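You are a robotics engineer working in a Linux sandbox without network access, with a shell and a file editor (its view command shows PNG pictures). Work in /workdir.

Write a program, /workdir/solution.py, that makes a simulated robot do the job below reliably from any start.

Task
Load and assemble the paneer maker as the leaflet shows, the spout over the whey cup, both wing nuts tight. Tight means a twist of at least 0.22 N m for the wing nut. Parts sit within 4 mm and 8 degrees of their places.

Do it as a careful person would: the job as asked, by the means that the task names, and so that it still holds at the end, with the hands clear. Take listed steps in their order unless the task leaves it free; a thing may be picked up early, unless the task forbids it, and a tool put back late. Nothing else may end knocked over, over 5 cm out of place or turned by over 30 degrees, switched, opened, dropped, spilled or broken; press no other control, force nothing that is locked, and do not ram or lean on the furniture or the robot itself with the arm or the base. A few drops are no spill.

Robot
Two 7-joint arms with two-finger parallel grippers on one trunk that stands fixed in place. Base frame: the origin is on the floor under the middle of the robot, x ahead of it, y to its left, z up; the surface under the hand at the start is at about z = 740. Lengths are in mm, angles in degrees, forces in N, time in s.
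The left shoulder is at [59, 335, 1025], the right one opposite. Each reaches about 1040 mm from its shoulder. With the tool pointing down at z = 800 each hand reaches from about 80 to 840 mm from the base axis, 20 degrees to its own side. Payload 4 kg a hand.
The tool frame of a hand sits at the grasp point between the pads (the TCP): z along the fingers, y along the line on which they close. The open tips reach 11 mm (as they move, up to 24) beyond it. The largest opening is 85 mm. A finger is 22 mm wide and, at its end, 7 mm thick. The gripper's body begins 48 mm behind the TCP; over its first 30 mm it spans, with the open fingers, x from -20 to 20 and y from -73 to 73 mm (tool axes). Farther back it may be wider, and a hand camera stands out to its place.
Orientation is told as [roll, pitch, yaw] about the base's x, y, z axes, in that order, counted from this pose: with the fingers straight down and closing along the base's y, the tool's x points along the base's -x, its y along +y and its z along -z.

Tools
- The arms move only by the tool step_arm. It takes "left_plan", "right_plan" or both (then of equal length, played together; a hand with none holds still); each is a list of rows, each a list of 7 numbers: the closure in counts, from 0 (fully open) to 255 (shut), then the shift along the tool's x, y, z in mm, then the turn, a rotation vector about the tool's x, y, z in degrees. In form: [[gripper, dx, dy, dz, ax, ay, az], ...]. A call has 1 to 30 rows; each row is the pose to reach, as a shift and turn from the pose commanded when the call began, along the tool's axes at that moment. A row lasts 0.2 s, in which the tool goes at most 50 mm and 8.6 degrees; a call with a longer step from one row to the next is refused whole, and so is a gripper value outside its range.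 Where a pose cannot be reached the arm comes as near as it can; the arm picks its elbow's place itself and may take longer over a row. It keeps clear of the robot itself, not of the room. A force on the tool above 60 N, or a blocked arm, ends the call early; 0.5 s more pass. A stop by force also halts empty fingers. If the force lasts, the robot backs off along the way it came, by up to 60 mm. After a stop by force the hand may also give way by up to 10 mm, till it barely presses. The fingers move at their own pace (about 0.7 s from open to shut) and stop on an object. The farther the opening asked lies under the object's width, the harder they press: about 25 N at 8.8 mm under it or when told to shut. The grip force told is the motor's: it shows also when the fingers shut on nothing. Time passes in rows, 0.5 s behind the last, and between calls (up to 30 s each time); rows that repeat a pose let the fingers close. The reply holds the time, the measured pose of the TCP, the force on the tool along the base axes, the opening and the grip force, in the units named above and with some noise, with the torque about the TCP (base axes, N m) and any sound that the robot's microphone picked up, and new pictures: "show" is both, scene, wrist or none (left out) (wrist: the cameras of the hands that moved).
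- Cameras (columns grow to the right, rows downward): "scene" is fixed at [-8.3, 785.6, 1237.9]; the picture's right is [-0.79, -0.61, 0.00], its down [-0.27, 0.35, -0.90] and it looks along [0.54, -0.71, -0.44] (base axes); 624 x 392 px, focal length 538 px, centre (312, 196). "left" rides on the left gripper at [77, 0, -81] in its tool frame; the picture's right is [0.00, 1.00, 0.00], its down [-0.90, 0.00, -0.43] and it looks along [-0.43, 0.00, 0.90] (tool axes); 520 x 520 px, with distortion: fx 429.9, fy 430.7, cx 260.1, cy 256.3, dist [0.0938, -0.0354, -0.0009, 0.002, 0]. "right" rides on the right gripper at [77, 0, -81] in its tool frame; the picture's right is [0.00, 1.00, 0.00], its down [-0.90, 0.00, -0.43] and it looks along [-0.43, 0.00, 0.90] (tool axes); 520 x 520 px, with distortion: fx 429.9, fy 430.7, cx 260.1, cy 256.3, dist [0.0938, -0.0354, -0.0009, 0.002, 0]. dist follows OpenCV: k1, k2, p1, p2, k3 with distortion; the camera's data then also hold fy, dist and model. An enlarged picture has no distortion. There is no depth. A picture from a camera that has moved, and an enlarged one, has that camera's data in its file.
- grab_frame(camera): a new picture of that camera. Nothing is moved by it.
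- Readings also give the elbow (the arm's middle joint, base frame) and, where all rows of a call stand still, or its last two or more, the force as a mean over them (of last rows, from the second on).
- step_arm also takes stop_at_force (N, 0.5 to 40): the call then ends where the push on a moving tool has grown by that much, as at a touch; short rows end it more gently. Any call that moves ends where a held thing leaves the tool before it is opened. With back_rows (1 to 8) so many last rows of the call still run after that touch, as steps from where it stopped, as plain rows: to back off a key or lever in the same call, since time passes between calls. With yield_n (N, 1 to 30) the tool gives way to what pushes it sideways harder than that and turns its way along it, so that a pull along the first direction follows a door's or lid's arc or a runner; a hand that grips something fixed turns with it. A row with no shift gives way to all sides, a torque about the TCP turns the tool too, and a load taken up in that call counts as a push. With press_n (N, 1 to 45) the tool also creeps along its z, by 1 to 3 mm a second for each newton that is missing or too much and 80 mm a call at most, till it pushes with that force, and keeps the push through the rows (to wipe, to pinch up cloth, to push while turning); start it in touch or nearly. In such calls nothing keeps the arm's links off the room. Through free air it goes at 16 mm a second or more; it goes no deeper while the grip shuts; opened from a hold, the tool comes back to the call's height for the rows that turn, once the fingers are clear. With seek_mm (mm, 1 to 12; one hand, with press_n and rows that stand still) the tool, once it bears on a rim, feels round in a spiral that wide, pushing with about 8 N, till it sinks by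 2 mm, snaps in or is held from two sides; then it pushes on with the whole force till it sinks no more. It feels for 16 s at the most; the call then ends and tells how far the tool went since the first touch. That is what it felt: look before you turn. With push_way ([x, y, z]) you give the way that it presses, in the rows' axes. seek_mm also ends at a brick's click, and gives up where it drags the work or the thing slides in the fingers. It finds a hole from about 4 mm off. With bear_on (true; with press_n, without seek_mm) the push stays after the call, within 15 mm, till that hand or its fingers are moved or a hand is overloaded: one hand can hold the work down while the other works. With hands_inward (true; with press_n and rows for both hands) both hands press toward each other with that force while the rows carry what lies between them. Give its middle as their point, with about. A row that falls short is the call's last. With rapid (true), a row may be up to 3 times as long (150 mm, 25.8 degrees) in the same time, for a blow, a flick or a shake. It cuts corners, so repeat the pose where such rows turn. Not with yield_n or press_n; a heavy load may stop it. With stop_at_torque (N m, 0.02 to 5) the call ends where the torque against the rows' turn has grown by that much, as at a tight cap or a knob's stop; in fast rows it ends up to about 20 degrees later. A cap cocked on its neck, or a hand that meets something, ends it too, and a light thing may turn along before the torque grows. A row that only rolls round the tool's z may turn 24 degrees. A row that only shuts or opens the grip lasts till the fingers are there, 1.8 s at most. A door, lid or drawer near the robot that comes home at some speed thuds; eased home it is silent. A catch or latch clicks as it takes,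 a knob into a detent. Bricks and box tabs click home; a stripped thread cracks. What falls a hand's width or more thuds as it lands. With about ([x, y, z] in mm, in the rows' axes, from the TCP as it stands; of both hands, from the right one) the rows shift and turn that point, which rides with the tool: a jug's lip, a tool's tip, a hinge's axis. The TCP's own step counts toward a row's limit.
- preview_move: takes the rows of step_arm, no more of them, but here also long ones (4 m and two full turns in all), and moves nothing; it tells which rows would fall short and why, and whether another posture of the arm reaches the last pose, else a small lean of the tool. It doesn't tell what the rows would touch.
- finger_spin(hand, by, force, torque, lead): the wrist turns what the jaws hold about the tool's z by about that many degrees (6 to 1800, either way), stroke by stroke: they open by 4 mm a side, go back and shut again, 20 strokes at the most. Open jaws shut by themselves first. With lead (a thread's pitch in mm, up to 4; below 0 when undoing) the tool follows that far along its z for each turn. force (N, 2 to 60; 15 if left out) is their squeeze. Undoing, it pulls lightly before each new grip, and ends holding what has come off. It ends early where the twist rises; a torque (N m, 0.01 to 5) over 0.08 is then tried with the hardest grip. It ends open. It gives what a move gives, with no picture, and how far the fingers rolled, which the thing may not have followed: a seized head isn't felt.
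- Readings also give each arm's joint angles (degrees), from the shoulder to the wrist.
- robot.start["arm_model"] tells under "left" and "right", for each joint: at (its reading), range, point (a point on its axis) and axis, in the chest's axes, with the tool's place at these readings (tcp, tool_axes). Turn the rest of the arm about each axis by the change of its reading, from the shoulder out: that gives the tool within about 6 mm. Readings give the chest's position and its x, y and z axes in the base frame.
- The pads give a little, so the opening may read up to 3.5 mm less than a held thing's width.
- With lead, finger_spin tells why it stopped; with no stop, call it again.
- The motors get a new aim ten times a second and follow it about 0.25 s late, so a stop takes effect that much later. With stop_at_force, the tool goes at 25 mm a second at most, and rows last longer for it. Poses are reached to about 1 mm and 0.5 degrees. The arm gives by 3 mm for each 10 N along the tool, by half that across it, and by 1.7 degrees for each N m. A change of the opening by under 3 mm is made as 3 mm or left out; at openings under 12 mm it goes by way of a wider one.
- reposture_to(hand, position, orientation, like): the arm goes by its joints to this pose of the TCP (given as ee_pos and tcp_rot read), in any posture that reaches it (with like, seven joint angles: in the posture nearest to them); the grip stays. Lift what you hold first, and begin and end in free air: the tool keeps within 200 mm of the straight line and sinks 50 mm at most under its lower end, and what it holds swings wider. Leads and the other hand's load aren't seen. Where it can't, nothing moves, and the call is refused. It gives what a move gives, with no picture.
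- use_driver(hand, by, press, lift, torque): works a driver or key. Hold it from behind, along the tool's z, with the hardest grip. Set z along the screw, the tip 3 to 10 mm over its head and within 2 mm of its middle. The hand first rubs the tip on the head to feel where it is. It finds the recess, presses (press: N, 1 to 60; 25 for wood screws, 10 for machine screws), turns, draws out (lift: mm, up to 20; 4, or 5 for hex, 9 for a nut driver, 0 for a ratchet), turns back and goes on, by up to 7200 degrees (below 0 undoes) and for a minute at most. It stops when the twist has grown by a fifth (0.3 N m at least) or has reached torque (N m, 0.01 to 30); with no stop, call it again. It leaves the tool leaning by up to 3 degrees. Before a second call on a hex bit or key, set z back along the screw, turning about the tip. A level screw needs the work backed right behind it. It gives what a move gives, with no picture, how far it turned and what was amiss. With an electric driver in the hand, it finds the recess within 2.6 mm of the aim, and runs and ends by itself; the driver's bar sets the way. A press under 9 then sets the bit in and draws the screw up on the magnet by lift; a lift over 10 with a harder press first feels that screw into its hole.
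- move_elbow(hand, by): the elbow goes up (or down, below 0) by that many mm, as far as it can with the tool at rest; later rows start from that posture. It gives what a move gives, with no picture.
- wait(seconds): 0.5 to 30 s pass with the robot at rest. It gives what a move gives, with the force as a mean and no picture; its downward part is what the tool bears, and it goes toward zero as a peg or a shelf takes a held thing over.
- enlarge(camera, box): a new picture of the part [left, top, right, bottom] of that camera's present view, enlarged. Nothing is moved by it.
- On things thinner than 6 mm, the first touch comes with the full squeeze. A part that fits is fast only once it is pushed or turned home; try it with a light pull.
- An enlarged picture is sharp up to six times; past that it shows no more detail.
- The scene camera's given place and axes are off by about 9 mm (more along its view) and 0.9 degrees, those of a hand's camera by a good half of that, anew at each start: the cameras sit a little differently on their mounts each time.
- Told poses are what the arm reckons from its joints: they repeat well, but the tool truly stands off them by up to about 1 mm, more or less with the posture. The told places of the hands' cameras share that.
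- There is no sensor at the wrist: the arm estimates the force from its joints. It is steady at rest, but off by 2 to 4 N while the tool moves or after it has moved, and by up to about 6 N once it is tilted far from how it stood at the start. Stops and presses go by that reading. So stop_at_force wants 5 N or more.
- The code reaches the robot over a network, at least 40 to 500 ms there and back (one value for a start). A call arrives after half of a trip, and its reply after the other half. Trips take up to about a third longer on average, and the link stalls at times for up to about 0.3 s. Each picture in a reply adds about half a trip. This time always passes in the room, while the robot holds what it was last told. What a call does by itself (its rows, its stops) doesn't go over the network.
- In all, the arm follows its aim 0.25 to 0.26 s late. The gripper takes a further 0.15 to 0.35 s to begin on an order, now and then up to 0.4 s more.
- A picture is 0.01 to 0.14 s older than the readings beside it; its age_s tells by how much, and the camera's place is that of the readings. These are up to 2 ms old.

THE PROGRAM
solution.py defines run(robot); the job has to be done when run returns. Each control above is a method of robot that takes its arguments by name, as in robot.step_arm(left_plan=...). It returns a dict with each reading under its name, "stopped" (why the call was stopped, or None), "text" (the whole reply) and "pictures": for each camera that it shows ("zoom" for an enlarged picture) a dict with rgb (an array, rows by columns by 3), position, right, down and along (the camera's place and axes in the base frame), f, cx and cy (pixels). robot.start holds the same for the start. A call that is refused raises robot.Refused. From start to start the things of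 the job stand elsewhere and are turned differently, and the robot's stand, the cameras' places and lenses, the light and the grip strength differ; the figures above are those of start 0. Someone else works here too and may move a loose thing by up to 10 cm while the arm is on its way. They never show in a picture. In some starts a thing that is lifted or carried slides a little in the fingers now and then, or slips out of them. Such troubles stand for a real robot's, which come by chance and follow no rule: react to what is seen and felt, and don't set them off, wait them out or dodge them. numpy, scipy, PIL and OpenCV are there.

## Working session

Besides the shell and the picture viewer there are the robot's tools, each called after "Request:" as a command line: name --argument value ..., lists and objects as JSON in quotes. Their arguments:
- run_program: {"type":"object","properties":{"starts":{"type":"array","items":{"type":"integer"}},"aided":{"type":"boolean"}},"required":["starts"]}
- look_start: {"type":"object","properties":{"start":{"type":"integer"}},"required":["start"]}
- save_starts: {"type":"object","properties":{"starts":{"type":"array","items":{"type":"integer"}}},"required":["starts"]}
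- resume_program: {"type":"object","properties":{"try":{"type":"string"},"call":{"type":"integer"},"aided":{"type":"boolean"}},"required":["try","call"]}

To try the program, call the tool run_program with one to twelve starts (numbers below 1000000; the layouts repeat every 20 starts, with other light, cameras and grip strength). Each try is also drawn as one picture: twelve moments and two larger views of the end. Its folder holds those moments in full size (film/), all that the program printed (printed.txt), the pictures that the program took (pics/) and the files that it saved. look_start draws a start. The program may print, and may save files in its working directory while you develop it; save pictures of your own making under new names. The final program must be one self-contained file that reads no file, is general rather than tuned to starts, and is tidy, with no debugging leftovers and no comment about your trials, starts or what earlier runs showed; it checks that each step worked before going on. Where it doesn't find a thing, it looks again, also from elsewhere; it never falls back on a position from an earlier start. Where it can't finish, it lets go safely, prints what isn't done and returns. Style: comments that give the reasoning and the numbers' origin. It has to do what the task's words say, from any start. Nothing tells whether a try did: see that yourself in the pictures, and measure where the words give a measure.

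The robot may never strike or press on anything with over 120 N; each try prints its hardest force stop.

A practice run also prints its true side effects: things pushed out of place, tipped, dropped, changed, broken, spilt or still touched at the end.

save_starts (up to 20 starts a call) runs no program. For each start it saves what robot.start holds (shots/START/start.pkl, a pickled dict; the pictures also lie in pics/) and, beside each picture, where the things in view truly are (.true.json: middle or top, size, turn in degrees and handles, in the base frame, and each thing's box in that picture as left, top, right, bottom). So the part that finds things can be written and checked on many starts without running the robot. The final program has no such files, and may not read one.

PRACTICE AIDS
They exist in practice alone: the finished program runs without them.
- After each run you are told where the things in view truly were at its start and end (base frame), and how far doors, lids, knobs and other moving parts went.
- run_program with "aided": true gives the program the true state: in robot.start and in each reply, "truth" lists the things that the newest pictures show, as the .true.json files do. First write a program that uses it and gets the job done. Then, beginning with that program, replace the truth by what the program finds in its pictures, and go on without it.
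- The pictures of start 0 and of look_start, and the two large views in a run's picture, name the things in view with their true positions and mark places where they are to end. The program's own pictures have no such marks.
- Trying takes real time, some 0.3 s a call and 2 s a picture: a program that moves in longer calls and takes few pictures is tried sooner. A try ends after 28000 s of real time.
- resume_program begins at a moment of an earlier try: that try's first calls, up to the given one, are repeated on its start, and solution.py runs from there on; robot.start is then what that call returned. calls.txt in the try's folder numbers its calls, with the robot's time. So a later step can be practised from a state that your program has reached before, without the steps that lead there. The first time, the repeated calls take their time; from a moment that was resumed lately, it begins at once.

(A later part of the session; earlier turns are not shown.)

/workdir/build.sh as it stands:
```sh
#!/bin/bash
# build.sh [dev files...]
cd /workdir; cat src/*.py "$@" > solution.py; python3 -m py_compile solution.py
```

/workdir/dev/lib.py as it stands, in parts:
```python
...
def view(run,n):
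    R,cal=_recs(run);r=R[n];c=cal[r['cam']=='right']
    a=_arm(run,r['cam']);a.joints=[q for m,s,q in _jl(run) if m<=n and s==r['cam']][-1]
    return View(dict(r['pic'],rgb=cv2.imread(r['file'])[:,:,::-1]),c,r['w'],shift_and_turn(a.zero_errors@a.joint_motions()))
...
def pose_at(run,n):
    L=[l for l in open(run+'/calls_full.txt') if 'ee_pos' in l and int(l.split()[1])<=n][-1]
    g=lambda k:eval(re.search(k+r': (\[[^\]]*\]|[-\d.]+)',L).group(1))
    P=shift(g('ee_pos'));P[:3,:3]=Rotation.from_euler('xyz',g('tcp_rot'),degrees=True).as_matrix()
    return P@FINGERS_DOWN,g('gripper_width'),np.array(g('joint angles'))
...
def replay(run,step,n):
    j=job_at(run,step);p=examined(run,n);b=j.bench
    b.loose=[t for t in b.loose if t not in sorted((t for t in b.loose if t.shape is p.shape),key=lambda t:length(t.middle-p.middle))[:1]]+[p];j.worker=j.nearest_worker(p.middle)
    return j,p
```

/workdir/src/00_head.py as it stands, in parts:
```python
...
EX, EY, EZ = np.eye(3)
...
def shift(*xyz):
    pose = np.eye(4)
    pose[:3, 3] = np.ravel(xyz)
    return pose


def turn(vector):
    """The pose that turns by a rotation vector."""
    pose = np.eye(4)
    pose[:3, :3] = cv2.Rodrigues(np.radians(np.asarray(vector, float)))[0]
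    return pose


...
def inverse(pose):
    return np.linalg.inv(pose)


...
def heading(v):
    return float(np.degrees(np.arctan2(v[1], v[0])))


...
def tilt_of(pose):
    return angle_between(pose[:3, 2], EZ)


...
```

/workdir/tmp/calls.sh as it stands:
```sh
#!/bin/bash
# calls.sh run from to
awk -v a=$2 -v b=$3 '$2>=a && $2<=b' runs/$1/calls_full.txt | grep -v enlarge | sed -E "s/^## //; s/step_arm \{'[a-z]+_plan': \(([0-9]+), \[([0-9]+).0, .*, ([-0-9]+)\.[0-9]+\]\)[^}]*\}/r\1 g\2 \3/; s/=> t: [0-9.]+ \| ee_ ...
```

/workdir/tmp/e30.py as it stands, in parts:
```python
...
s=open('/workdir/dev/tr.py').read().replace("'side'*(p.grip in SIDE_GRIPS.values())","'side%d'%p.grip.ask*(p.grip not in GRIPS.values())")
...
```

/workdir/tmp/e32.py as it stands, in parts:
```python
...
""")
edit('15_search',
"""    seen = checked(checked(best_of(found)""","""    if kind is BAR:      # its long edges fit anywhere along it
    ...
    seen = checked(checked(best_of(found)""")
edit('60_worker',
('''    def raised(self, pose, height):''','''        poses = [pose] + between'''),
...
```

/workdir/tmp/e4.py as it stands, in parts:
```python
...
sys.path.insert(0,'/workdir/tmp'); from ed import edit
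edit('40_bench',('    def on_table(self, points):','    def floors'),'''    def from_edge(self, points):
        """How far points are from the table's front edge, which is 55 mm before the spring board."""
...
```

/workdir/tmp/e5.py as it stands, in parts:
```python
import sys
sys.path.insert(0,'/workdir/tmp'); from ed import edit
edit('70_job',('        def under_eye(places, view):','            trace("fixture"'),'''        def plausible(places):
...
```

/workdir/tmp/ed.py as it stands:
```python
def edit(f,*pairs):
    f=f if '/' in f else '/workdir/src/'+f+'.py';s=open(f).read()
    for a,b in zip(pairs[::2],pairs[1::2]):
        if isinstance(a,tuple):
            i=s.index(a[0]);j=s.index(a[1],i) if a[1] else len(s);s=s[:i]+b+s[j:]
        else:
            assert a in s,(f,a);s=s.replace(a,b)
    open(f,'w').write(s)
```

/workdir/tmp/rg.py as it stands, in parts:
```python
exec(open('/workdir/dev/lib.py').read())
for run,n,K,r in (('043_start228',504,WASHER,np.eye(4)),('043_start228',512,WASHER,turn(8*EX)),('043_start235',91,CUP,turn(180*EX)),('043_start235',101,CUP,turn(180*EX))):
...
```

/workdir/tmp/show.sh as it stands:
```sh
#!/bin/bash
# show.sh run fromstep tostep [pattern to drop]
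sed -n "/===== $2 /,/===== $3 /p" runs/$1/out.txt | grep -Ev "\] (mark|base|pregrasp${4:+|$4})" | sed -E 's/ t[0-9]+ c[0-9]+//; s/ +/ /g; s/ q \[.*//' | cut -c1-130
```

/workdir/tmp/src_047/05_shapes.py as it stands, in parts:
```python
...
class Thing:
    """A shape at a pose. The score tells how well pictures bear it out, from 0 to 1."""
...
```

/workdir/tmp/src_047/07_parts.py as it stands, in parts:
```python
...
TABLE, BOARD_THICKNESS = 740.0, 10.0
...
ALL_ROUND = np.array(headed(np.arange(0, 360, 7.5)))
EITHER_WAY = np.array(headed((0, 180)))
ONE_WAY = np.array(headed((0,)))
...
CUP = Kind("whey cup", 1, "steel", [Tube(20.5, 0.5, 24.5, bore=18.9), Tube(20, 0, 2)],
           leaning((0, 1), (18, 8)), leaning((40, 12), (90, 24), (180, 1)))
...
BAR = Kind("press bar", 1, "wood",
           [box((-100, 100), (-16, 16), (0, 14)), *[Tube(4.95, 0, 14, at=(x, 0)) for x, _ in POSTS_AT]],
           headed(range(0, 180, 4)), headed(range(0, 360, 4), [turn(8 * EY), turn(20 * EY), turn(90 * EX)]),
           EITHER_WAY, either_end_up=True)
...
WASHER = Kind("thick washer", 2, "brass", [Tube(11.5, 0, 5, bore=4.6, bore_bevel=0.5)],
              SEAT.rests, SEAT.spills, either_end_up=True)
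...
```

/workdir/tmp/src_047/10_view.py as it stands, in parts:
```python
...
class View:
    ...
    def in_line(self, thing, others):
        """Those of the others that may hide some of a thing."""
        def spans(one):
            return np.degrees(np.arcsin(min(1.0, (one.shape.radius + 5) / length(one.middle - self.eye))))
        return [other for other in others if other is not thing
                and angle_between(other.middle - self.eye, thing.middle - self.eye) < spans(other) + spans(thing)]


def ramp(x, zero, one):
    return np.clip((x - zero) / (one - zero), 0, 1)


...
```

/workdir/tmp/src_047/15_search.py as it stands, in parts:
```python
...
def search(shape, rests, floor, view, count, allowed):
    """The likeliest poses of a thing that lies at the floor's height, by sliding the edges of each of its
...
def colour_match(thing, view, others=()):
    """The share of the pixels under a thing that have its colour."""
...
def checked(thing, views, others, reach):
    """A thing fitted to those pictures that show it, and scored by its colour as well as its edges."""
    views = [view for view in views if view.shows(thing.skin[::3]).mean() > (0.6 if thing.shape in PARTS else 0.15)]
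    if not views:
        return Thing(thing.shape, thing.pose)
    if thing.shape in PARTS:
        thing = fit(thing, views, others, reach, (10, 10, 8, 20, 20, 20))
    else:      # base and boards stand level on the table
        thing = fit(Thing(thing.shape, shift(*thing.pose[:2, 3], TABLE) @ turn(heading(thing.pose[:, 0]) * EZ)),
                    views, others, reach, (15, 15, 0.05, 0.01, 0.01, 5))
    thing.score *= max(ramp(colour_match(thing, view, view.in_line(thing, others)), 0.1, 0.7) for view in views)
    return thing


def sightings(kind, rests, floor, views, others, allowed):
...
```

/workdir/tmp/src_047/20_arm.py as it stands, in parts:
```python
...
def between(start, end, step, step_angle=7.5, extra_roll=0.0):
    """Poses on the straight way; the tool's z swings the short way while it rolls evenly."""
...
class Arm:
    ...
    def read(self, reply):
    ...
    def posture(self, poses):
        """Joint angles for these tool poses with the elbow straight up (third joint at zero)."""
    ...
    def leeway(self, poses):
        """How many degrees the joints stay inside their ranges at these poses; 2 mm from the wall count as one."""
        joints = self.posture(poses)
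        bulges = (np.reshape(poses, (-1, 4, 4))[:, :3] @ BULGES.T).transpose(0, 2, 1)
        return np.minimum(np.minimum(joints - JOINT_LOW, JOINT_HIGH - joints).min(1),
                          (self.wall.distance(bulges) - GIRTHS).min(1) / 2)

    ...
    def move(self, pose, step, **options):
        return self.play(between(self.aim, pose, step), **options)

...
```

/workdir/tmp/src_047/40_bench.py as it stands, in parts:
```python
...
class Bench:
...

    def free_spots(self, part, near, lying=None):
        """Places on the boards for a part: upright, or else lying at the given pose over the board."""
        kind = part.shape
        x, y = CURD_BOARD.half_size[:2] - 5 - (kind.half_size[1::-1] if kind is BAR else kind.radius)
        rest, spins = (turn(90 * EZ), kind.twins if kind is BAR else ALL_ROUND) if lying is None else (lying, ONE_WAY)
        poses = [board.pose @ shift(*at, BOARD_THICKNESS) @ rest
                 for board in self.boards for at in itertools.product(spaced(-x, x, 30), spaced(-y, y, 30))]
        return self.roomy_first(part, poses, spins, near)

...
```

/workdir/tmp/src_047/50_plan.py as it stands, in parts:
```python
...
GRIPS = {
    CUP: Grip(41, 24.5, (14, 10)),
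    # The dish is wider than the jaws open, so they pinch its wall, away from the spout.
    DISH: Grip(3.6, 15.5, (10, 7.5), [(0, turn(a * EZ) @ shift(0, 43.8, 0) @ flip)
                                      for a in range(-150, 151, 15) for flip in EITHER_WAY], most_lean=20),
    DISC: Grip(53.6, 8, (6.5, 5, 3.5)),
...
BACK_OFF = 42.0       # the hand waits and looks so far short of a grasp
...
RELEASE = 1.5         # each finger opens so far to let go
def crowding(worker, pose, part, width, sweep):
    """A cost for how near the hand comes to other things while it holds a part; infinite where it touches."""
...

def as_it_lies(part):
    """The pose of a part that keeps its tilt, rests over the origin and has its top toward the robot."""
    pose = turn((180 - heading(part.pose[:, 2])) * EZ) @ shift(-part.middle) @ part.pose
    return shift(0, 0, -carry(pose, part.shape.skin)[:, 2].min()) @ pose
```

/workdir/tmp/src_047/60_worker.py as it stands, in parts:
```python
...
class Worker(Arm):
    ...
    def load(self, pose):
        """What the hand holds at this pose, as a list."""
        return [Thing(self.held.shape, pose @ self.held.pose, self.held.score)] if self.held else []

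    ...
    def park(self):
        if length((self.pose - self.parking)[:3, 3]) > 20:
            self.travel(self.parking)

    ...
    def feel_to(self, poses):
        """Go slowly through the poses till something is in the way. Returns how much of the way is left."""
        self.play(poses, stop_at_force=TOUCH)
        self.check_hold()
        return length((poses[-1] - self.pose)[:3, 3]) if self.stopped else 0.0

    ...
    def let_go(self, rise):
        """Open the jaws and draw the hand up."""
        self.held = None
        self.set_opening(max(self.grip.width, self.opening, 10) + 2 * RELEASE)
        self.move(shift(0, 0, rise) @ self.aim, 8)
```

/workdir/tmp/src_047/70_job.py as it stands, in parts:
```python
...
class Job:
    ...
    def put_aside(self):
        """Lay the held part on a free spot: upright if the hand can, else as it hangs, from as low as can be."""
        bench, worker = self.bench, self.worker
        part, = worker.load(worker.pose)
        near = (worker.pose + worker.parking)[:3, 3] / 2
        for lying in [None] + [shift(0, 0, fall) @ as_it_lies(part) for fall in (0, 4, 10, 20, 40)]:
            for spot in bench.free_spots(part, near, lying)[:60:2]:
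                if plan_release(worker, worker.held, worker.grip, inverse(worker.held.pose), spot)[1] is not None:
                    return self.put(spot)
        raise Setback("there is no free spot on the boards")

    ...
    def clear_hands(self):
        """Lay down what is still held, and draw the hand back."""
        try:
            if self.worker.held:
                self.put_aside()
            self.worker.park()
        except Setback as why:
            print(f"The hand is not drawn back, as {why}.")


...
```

```bash
cd /workdir && export OMP_NUM_THREADS=1 OPENBLAS_NUM_THREADS=1 && cat > tmp/pa.py <<'EOF'
exec(open('/workdir/dev/lib.py').read())
run='/workdir/runs/047_start247'
j,p=replay(run,14,512);w=j.workers[1];j.worker=w
P,o,q=pose_at(run,517);P2,o,q=pose_at(run,518)
j.bench.loose.remove(p)
w.held=Thing(p.shape,inverse(P)@p.pose,.5);w.grip=GRIPS[WASHER];w.pose=w.aim=P2;w.joints=q;w.opening=o
part,=w.load(w.pose);near=(w.pose+w.parking)[:3,3]/2
ly=as_it_lies(part)
for spot in j.bench.free_spots(part,near,ly)[:60:10]:
    R=spot.pose@inverse(w.held.pose)
    print(R[:3,3],w.posture(R)[0].round(),w.leeway(R),crowding(w,R,w.held,23,RELEASE))
EOF
python3 tmp/pa.py;  tmp/show.sh 047_start247 0 1 | cut -c1-150 | head -14; tmp/show.sh 047_start241 15 17 | grep -v lower | cut -c1-150 | head -50; grep -B6 -A6 "elbow would" runs/047_start244/out.txt | cut -c1-170
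```

```text
[ 627.42 -294.6   783.08] [  -6.   60.    0.   61.  -19.   74. -180.] [-19.62] 0.9423105774557377
[ 654.86 -240.51  783.08] [ -1.  64.   0.  53. -19.  77. 175.] [-14.61] 0.0
[ 654.91 -186.39  783.08] [  4.  64.   0.  53. -21.  76. 170.] [-10.45] 0.0
[ 709.65 -213.5   783.08] [  1.  75.   0.  28. -19.  90. 168.] [-7.74] 0.0
[ 517.88 -294.49  783.08] [  -7.   49.    0.   90.  -21.   58. -172.] [-12.5] 0.0
[ 654.99 -105.22  783.08] [ 11.  66.   0.  49. -22.  75. 164.] [-3.6] 0.0
[74] step ===== 0 whey cup
[82] examine whey cup s=0.47 [ 642.4 -258.3 763.2] tilt 180 moved [0.56 0.38 1.14] gap 0.9
Trying again: there is no way to take the whey cup.
[86] examine whey cup s=0.48 [ 641.7 -258.3 762.5] tilt 0 moved [-0.71 0.05 -0.72] gap 0.2
[86] plan right cost 2.1 direct H [-5.99 0. 31.74] lean 20 tilts 20 20 sweep 6.0
Trying again: the whey cup is no longer where it was.
[94] examine whey cup s=0.01 [ 642.6 -261. 760.9] tilt 180 moved [ 0.89 -2.69 -1.55] gap -1.3
Trying again: the whey cup is not where it seemed to be.
[106] survey [ 642. -258. 762.]
 whey cup s=0.43 [ 686.9 -296.6 762.6] tilt 1 gap -0.0
[110] examine whey cup s=0.54 [ 687.2 -296.3 762.6] tilt 0 moved [ 0.28 0.3 -0.03] gap 0.3
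[110] plan right cost 2.1 direct H [-5.99 0. 31.74] lean 20 tilts 20 20 sweep 6.0
[115] grip left 0.0 w 40.0 g 19.6 miss [-0.02 0.1 -0.41] F [ 0.1 -0.9 2.5]
[119] hold whey cup s=0.47 d [ 0.79 -0.03 0.01] r [-0.02 0.87 -0.01]
[486] step ===== 15 wing nut
[490] examine wing nut s=0.52 [ 619.7 -213.7 747.7] tilt 127 moved [ 14.19 1.44 -10.4 ] gap -0.4
[490] plan right cost 9.1 ANYHOW side8 H [ 0. 8.5 26.93] lean 90 tilts 23 23 sweep 5.0
[496] grip left 0.0 w 11.2 g 18.0 miss [0.63 0.26 1.01] F [-0.5 1.8 2.3]
[500] hold wing nut s=0.67 d [ 0.04 -2.6 -1.7 ] r [ 0.34 0.88 -0.94]
[509] examine wing nut s=0.53 [ 550.5 -110.5 757. ] tilt 127 moved [-2.96 -0.17 -0.71] gap -0.4
[509] plan right cost 7.7 ANYHOW side8 H [ 0.9 8.5 26.85] lean 90 tilts 24 24 sweep 5.0
[514] grip left 0.0 w 11.5 g 18.2 miss [1.41 0.36 2.01] F [ 2.7 -1.2 2.8]
[517] hold wing nut s=0.49 d [ 0.12 -2.64 -1.19] r [-0.08 -1.92 1.84]
[526] examine wing nut s=0.48 [ 467.1 -222.5 757.6] tilt 127 moved [-0.57 0.99 -0.18] gap 0.2
[526] plan right cost 9.1 ANYHOW side8 H [ 0.9 8.5 26.85] lean 90 tilts 24 24 sweep 5.0
[531] grip left 0.0 w 12.2 g 18.3 miss [0.71 0.37 0.73] F [ 2.8 -2.1 1.6]
[534] hold wing nut s=0.46 d [ 0.31 -2.63 -0.93] r [-0.39 -2.59 1.68]
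[543] examine wing nut s=0.51 [ 468. -279.6 757.2] tilt 127 moved [ 0.41 0.53 -0.54] gap -0.3
[543] plan right cost 9.4 ANYHOW side8 H [ 0.9 8.5 26.85] lean 90 tilts 25 25 sweep 5.0
[548] grip left 0.0 w 12.2 g 17.6 miss [1.29 0.81 1.22] F [ 2.4 -1.5 2.5]
[551] hold wing nut s=0.51 d [-1.61 -2.91 1.73] r [-1.99 -5.34 1.34]
Trying again: the wing nut does not go into its place.
[553] hold wing nut s=0.51 d [-0.01 -0.02 -0. ] r [-0.12 0.15 0.15]
[562] examine wing nut s=0.51 [ 465.2 -306.5 757.1] tilt 127 moved [-2.37 1.93 -0.5 ] gap -0.3
[562] plan right cost 9.5 ANYHOW side8 H [ 0.9 8.5 26.85] lean 90 tilts 25 25 sweep 5.0
[567] grip left 0.0 w 11.5 g 17.6 miss [2.27 0.27 1.67] F [ 2.9 -0.9 4. ]
[570] hold wing nut s=0.55 d [-1.64 -2.91 1.76] r [-2.58 -4.39 1.83]
Trying again: the wing nut does not go into its place.
[572] hold wing nut s=0.57 d [ 0.01 0. -0. ] r [-0.1 0.1 -0.03]
[581] examine wing nut s=0.49 [ 466.1 -306.5 757.4] tilt 127 moved [-1.45 1.91 -0.23] gap -0.1
[581] plan right cost 9.5 ANYHOW side8 H [ 0.9 8.5 26.85] lean 90 tilts 25 25 sweep 5.0
[586] grip left 0.0 w 11.5 g 17.7 miss [ 0.39 -0.28 1.38] F [ 0.9 -1.4 2.1]
[589] hold wing nut s=0.57 d [-1.98 -2.88 1.36] r [-2.55 -4.72 1.71]
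Trying again: the wing nut does not go into its place.
[591] hold wing nut s=0.59 d [ 0.02 0. -0. ] r [-0.11 0.09 0.02]
[600] examine wing nut s=0.44 [ 470.7 -308.8 757.8] tilt 91 moved [ 3.15 -0.38 0.13] gap 0.3
[600] plan right cost 1.5 ASIDE side13 H [-0.41 -8.5 18.85] lean 90 tilts 3 2 sweep 6.0
[605] grip left 0.0 w 17.9 g 17.5 miss [0.03 0.29 0.15] F [-0.1 0. 1. ]
[609] hold wing nut s=0.54 d [ 0.28 -0.43 0. ] r [ 0.11 -0.28 0.22]
[618] examine wing nut s=0.46 [ 453.5 -128.8 757.1] tilt 90 moved [ 0.43 -2.4 -1. ] gap -0.4
[618] plan right cost 0.8 ASIDE side13 H [-0.41 -8.5 18.85] lean 90 tilts 3 2 sweep 6.0
[623] grip left 0.0 w 17.9 g 17.9 miss [-0.21 0.56 0.16] F [ 1.1 -0.5 1. ]
[626] hold wing nut s=0.56 d [-0.75 -0.51 -0. ] r [0.07 0.15 0.2 ]
[635] examine wing nut s=0.51 [466.7 -97.5 757.7] tilt 89 moved [-1.19 0.84 0.02] gap -0.1
[635] plan right cost 11.1 direct H [-12.51 0. 19.08] lean 75 tilts 21 75 sweep 4.0
[640] grip left 0.0 w 39.7 g 33.9 miss [-0.13 0.62 -0.09] F [-1.5 1. 1.6]
[646] hold wing nut s=0.45 d [0.25 0.11 0.01] r [-0.1 0.43 0.2 ]
[646] goal s= 0.67 d(tool) [ 0.55 0.26 -0.44]
[657] inspect wing nut s=0.51 off [ 0.05 0.2 -0.01] tilt 0.0
[657] step ===== 16 wing nut
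[661] examine wing nut s=0.54 [513.2 -98.2 757.9] tilt 91 moved [0.3 0.19 0.19] gap -0.0
[661] plan right cost 12.0 direct H [-5.51 0. 19.08] lean 75 tilts 23 75 sweep 4.0
[666] grip left 0.0 w 39.7 g 36.7 miss [0.5 0.5 0.3] F [-1.4 1.5 2.8]
[672] hold wing nut s=0.44 d [0.7 0.11 0.01] r [-0.14 0.39 0.34]
[458 t1048 c89] grip left 0.0 w 17.2 g 20.1 miss [-0.02  0.15  0.22] F [-0.4 -2.5  1.2]
Trying again: the press spring is not in the fingers.
[467 t1061 c89] elbow (np.float64(53.82941318518459), array([ -58.1,   21.6, -100.8,  110.2,   24.2,   58.6,   96.3]))
[468 t1063 c89] elbow (np.float64(140.80246446711743), array([-69.9,   6. , -94.7, 110.1,   0.6,  54.9, 122.1]))
[469 t1064 c89] elbow (np.float64(140.5402230156073), array([-69.9,   6.1, -94.8, 110.1,   0.7,  54.9, 122.1]))
[470 t1065 c89] elbow (np.float64(140.54022301560713), array([-69.9,   6.1, -94.8, 110.1,   0.7,  54.9, 122.1]))
Trying again: the elbow would touch the wall.
[485 t1086 c91] survey [ 666. -210.  751.]
[497 t1100 c95] survey [643.  74. 846.]
     press spring s=0.81 [587.1  50.8 770.7] tilt 90 gap 2.3
[501 t1114 c96] examine press spring s=0.86 [586.7  50.6 770.2] tilt 88 moved [-0.32 -0.25 -0.5 ] gap 1.2
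[501 t1114 c210] plan left cost 14.3 ANYHOW  H [-4.    0.   35.25] lean 30 tilts 55 55 sweep 6.0
[506 t1156 c211] base left s=0.47 [643.95  73.16 740.  ] moved [ 1.05 -0.85 -0.  ] -0.00
```

```bash
cd /workdir && export OMP_NUM_THREADS=1 OPENBLAS_NUM_THREADS=1 && python3 - <<'EOF'
import sys; sys.path.insert(0,'/workdir/tmp')
from ed import edit
edit('50_plan','''def as_it_lies(part):
    """The pose of a part that keeps its tilt, rests over the origin and has its top toward the robot."""
    pose = turn((180 - heading(part.pose[:, 2])) * EZ) @ shift(-part.middle) @ part.pose
''','''def as_it_lies(part, most_tilt):
    """The pose of a part that keeps its tilt up to a limit, rests over the origin and has its top toward the robot."""
    pose = turn((180 - heading(part.pose[:, 2])) * EZ) @ shift(-part.middle) @ part.pose
    pose = turn(max(0, tilt_of(pose) - most_tilt) * EY) @ pose
''')
edit('40_bench','''    def free_spots(self, part, near, lying=None):
        """Places on the boards for a part: upright, or else lying at the given pose over the board."""
''','''    def free_spots(self, part, near, lying=None):
        """Places on the boards for a part: upright, or else lying at a given pose over the board, with its spins."""
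''','''        rest, spins = (turn(90 * EZ), kind.twins if kind is BAR else ALL_ROUND) if lying is None else (lying, ONE_WAY)
''','''        rest, spins = lying or (turn(90 * EZ), kind.twins if kind is BAR else ALL_ROUND)
''')
edit('70_job','''        """Lay the held part on a free spot: upright if the hand can, else as it hangs, from as low as can be."""
''','''        """Lay the held part on a free spot, from as low as can be: upright if the hand can, else so that it is
        easy to take again, else as it hangs."""
''','''        for lying in [None] + [shift(0, 0, fall) @ as_it_lies(part) for fall in (0, 4, 10, 20, 40)]:
''','''        manners = (90, ONE_WAY), (180, EITHER_WAY if part.shape is BAR else ALL_ROUND[::4])
        for lying in [None] + [(shift(0, 0, fall) @ as_it_lies(part, tilt), spins)
                               for tilt, spins in manners for fall in (0, 4, 10, 20, 40)]:
''','''        """Lay down what is still held, and draw the hand back."""
        try:
            if self.worker.held:
                self.put_aside()
            self.worker.park()
''','''        """Lay down what is still held, and draw the hand back."""
        for lay_down in (self.put_aside, self.worker.put_down_here):
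            if self.worker.held:
                with contextlib.suppress(Setback):
                    lay_down()
        try:
            self.worker.park()
''')
edit('60_worker','''        self.move(shift(0, 0, rise) @ self.aim, 8)''','''        self.move(shift(0, 0, rise) @ self.aim, 8)

    def put_down_here(self):
        """Lower the held part till it bears on something, and let go."""
        self.feel_to(between(self.aim, shift(0, 0, TABLE - self.aim[2, 3]) @ self.aim, 4))
        self.let_go(BACK_OFF)''')
edit('15_search','''    thing.score *= max(ramp(colour_match(thing, view, view.in_line(thing, others)), 0.1, 0.7) for view in views)
''','''    thing.score *= max(ramp(colour_match(thing, view, view.in_line(thing, others)), 0.1, 0.7) for view in views)
    if thing.shape is CUP and tilt_of(thing.pose) > 150:      # upside down it would show only its strongest edges
        thing.score *= 0.85
''')
EOF
cat > tmp/pa.py <<'EOF'
exec(open('/workdir/dev/lib.py').read())
run='/workdir/runs/047_start247'
j,p=replay(run,14,512);w=j.workers[1];j.worker=w
P,o,q=pose_at(run,517);P2,o,q=pose_at(run,518)
j.bench.loose.remove(p)
w.held=Thing(p.shape,inverse(P)@p.pose,.5);w.grip=GRIPS[WASHER];w.pose=w.aim=P2;w.joints=q;w.opening=o
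j.put=lambda s:print('put',s.pose[:3,3],tilt_of(s.pose),len(s.spins))
t=time.time();j.put_aside();print(time.time()-t)
EOF
python3 tmp/pa.py; grep -A14 "elbow would" runs/047_start244/out.txt | tail -8| cut -c1-170; tmp/calls.sh 047_start244 459 472 110;  grep -E "^## (459|46[0-6]) " runs/047_start244/calls_full.txt | grep -o "joint angles.*" | cut -c1-90
```

```text
put [ 606.05 -208.95  760.12] 63.303748680601316 12
0.28857421875
[510 t1164 c211] examine press spring s=0.87 [587.8  50.3 770.3] tilt 89 moved [ 1.05 -0.3   0.11] gap 1.8
[510 t1164 c272] plan left cost 14.4 ANYHOW  H [-4.    0.   35.25] lean 30 tilts 57 57 sweep 6.0
[514 t1204 c272] pregrasp s=0.95 [-0.26 -0.23 -0.  ] q [ 54.  54.  -7. 106.  92.  60.  24.]
[516 t1210 c272] grip left 0.0 w 16.4 g 18.0 miss [ 0.18 -0.35  0.21] F [ 0.   0.2 -0.9]
[517 t1212 c274] stuck (True, None, array([ 50.3,  52.1,  -5.5, 105.3,  93.6,  57. ,  27.8]))
[521 t1227 c274] hold press spring s=0.90 d [ 1.03 -0.01  0.02] r [-0.   -0.86 -0.  ]
[523 t1232 c274] lower (0, 0) left 0.0 of 2 miss [0.42 0.14 2.87] F [-1.  -0.8  3.2] 
[530 t1244 c275] examine press spring s=0.95 [658.6 282.5 765. ] tilt 0 moved [-0.67 -1.09  0.03] gap 0.0
459 r6 g234 0  [538.6 -160.1 831.6] F [-0.9 -1.3 0.7] T [0.23 -0.06 -0.01] w 17.2 g 0.1 
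460 r10 g234 -1  [539.2 -81.3 1076.2] F [0.4 -1.7 0.6] T [0.3 0.08 0.04] w 16.4 g 19.0 
461 r1 g0 0  [539.3 -81.4 1075.8] F [0.4 -1.7 0.8] T [0.32 0.08 0.06] w 85.3 g 0.1 heard thud thud
467 r8 g0 -56  [385.9 -167.7 1043.4] F [1.1 -1.7 1.9] T [0.21 0.37 -0.02] w 85.3 g 0.0 
468 move_elbow {'hand' 'right' 'by' 100}  [385.9 -168.6 1043.0] F [0.0 -0.5 1.0] T [0.16 0.14 0.03] w 85.3 g 0
469 move_elbow {'hand' 'right' 'by' 100}  [385.8 -168.5 1043.1] F [0.0 -0.5 1.0] T [0.17 0.13 0.03] w 85.3 g 0
470 move_elbow {'hand' 'right' 'by' 100}  [385.8 -168.5 1043.1] F [0.0 -0.5 1.0] T [0.16 0.13 0.03] w 85.3 g 0
471 move_elbow {'hand' 'right' 'by' 100}  [385.8 -168.5 1043.0] F [0.0 -0.5 1.0] T [0.17 0.13 0.04] w 85.3 g 0
472 r3 g0 -0  [386.5 -168.8 1110.3] F [1.1 -1.9 -0.9] T [0.25 0.29 0.06] w 85.3 g 0.1 
joint angles: [2.6, 50.1, -40.9, 85.2, 42.7, 66.8, 33.0]
joint angles: [1.1, 38.8, -52.8, 58.8, 26.0, 90.9, 45.7]
joint angles: [1.1, 38.8, -52.8, 58.8, 26.1, 90.9, 45.7] | heard: thud, thud
```

```bash
cd /workdir && cat > tmp/fe.py <<'EOF'
import re,glob,sys
for d in sorted(sum((glob.glob('/workdir/runs/'+a+'*') for a in sys.argv[1:]),[])):
    C={}
    try: L=open(d+'/calls_full.txt').readlines();O=open(d+'/out.txt').readlines()
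    except: continue
    for l in L:
        m=re.search(r"^## (\d+) .*_plan': \(\d+, \[(\d+).*gripper_width: ([-\d.]+).*gripper_force: ([-\d.]+)",l)
        if m: C[int(m[1])]=(m[2],float(m[3]),float(m[4]),'held thing' in l)
    n=0;g=0
    for l in O:
        m=re.search(r'^\[(\d+) ',l)
        if m: n=int(m[1])
        if 'grip left' in l: g=n
        if 'not in the fingers' in l:
            s=''
            for i in sorted(x for x in C if x>=g):
                if C[i][0]!=C[g][0]: break
                s+=' %.0f/%.0f%s'%(C[i][1],C[i][2],'!'*C[i][3])
            print(d.split('/')[-1].replace('start',''),l.split('the ')[1][:-11][-6:],s)
EOF
python3 tmp/fe.py 029 030 034 041 042 043 047
```

```text
029_41 ng nut  11/16 11/17 5/0! 5/0
029_41 ng nut  12/20 3/0! 6/0
029_46 spring  17/30 17/29 8/0! 8/0
029_47 f curd  46/12 46/0! 46/0
029_47 f curd  47/3 47/1 47/1 47/1 47/1
029_55 ng nut  11/23 11/0 5/0! 5/0
029_58 p dish  4/18 4/19 0/18! 0/18
029_58 n disc  52/20 52/19 43/0! 43/0
030_63 g seat  24/28 24/29 15/0! 15/0
030_63 ng nut  40/35 40/35 28/0! 28/0
030_64 g seat  26/30 26/30 15/0! 15/0
030_66 ey cup  40/25 30/0! 30/0
030_66 f curd  48/2! 46/0! 46/0
030_75 n disc  52/31 52/30 52/31 43/0! 43/0
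030_77 f curd  47/10 46/0! 47/0
030_78 washer  21/27 21/26 12/0! 12/0
030_78 washer  23/30 12/0! 12/0
034_81 f curd  48/2 46/0! 46/0
034_84 ey cup  41/31 30/0! 30/0
034_93 p dish  5/40 0/34! 0/33
034_93 ng nut  18/20 18/20 13/0! 13/0
034_94 f curd  48/2! 47/0! 47/0
041_108 e hoop  61/30 61/31 51/0! 51/0
041_108 ng nut  18/21 18/20 18/20 12/0! 12/0
041_126 spring  16/19 16/19 8/0! 8/0
041_129 ss bar  32/29 32/29 20/0! 20/0
041_131 ng nut  18/20 18/20 18/20 13/0! 13/0
041_134 ng nut  18/18 18/18 13/0! 13/0
041_134 ng nut  40/34 40/34 29/0! 29/0
042_134 f curd  48/3 47/0! 47/0
042_175 ss bar  32/32 32/33 21/0! 21/0
042_205 g seat  24/37 24/36 15/0! 15/0
042_205 washer  21/42 21/42 21/43 10/0! 10/0
042_205 washer  23/40 23/39 12/0! 12/0
042_216 g seat  24/34 24/34 15/0! 15/0
042_218 f curd  47/6! 47/0! 47/0
042_218 f curd  44/16 48/8! 47/0! 47/0
043_212 washer  23/34 23/34 12/0! 12/0
043_220 g seat  26/30 15/0! 15/0
043_228 e hoop  61/24 61/24 51/0! 51/0
043_228 washer  22/22 21/23 12/0! 12/0
043_228 ng nut  39/23 39/22 29/0! 29/0
043_229 f curd  46/9 46/0! 46/0
043_230 ng nut  18/25 18/25 13/0! 13/0
047_240 llower  49/21 39/0! 39/0
047_240 ss bar  32/23 32/23 32/24 32/24 32/23 32/23 32/23 32/23 32/24 32/24 32/23 32/23 32/22 32/23 32/23 32/24 32/23 32/24 32/23 32/23 32/23 32/24 32/24 32/23 32/23 32/23 32/23 32/23 32/23 32/23 32/23 32/24 32/23 32/23 32/23 32/23 32/23 32/23 32/24 22/0! 22/0
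047_243 washer  21/20 21/20 12/0! 12/0
047_244 g seat  26/20 26/20 15/0! 15/0
047_244 spring  17/20 17/0 16/19
047_246 ng nut  18/20 18/20 13/0! 13/0
047_249 washer  22/18 16/2 12/0! 12/0
047_250 washer  23/35 23/35 12/0! 12/0
```

```bash
cd /workdir && python3 - <<'EOF'
import sys; sys.path.insert(0,'/workdir/tmp')
from ed import edit
edit('60_worker','''        if self.held and self.empty:
            part, = self.load(self.pose)
''','''        if self.held and self.empty:      # the squeeze also drops for a moment when a part only slides
            self.read(self.robot.wait(seconds=0.5) | {"stopped": self.stopped})
        if self.held and self.empty:
            part, = self.load(self.pose)
''')
EOF
cat > tmp/sl2.py <<'EOF'
import re,glob,sys,collections
T=collections.defaultdict(lambda:[0,0])
for d in sorted(sum((glob.glob('/workdir/runs/'+a+'*') for a in sys.argv[1:]),[])):
    try: O=open(d+'/out.txt').readlines()
    except: continue
    for l in O:
        m=re.search(r'examine (.*?) s=',l)
        if m: kind=m[1].split()[-1]
        m=re.search(r'grip left \S+ w (\S+)',l)
        if m: key=(kind,round(float(m[1])) if kind in('seat','washer','nut') else 0);T[key][0]+=1
        if 'not in the fingers' in l: T[key][1]+=1
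print('; '.join('%s%s %d/%d'%(k[0],k[1] or '',v[1],v[0]) for k,v in sorted(T.items())))
EOF
python3 tmp/sl2.py 029 030 034 041 042 043 047; tmp/show.sh 047_start240 8 9 | cut -c1-125 | awk 'NR<16 || !/lower/' | head -48
```

```text
bar 3/74; cup 2/74; curd 10/149; disc 2/140; dish 2/76; follower 1/69; hoop 2/70; nut6 0/1; nut11 2/20; nut12 1/13; nut14 0/1; nut15 0/2; nut16 0/11; nut17 0/17; nut18 6/83; nut28 0/1; nut39 1/8; nut40 2/118; seat15 0/2; seat24 3/42; seat25 0/39; seat26 3/61; spring 3/139; washer10 0/1; washer12 0/13; washer21 3/29; washer22 2/39; washer23 4/74
[292] step ===== 8 press bar
[301] examine press bar s=0.67 [ 579.4 -235.1 756. ] tilt 0 moved [-0.29 0.56 -0.27] gap -1.0
[301] plan right cost 0.1 direct H [-0. 0. 25.33] lean 0 tilts 0 0 sweep 6.0
[306] grip left 0.0 w 32.0 g 23.0 miss [ 0.07 -0.33 0.43] F [1.5 0.2 2. ]
[311] hold press bar s=0.56 d [-0.32 0.47 0.02] r [ 0.06 -1.37 -0.47]
[311] goal s= 0.21 0.50 d(tool) [-0.01 -0.13 -0.51]
[314] lower (0, 0) left 50.4 of 74.0 miss [ 0.31 -0.19 50.67] F [0.5 0.2 1.6] stopped in row 11 
[316] lower (-1, 0) left 43.4 of 74.0 miss [-0.19 0.21 43.68] F [ 0.3 -1. 1.5] stopped in row 4 (
[317] lower (1, 0) left 35.6 of 74.0 miss [ 0.01 0.01 35.88] F [-0.5 -0.6 1.6] stopped in row 18 
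[318] lower (0, 1) left 29.6 of 74.0 miss [-0.49 -0.69 29.88] F [1.2 1.3 1.8] stopped in row 10 
[319] lower (0, -1) left 29.5 of 74.0 miss [-0.29 -0.59 29.78] F [-1.4 -0.7 2. ] stopped in row 6 (
[320] lower (-1, -1) left 29.5 of 74.0 miss [-0.39 0.01 29.78] F [-1.1 -2.6 3. ] stopped in row 7 (
[321] lower (-1, 1) left 29.5 of 74.0 miss [-0.29 0.31 29.78] F [-0.6 -2.5 1. ] stopped in row 7 (
[322] lower (1, 1) left 29.5 of 74.0 miss [-0.29 0.41 29.78] F [-0.5 -2.4 1. ] stopped in row 7 (
[323] lower (1, -1) left 28.0 of 74.0 miss [ 0.11 0.61 28.28] F [-2. -2. -0.1] stopped in row 8 (
[334] hold press bar s=0.54 d [-0.07 -0.04 0. ] r [-0.04 -1.3 0.01]
[334] goal s= 0.25 0.45 d(tool) [-0.39 -0. -0.39]
Trying again: the press bar is not in the fingers.
[357] survey [ 474. -18. 1010.]
 press bar s=0.67 [ 449.6 -151.9 759.7] tilt 13 gap -0.7
[361] examine press bar s=0.57 [ 449.3 -151.7 760.3] tilt 13 moved [-0.27 0.26 0.55] gap -0.1
[361] plan right cost 1.0 direct H [-0. 0. 25.33] lean 0 tilts 13 0 sweep 6.0
[366] grip left 0.0 w 32.0 g 22.9 miss [-0.06 0.3 -0.07] F [0.4 0.1 1.3]
[371] hold press bar s=0.51 d [-0.21 -0.08 0.04] r [-0.01 -0.54 -0.19]
[371] goal s= 0.25 0.48 d(tool) [-0.15 0.06 -0.11]
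[384] inspect press bar s=0.63 off [0.59 0.07 0.34] tilt 0.0
[384] step ===== 9 spring seat
```

```bash
cd /workdir && ./build.sh dev/rec.py dev/tr.py && cp -r src tmp/src_048 && python3 -c "import solution"
```

```text
(no output)
```

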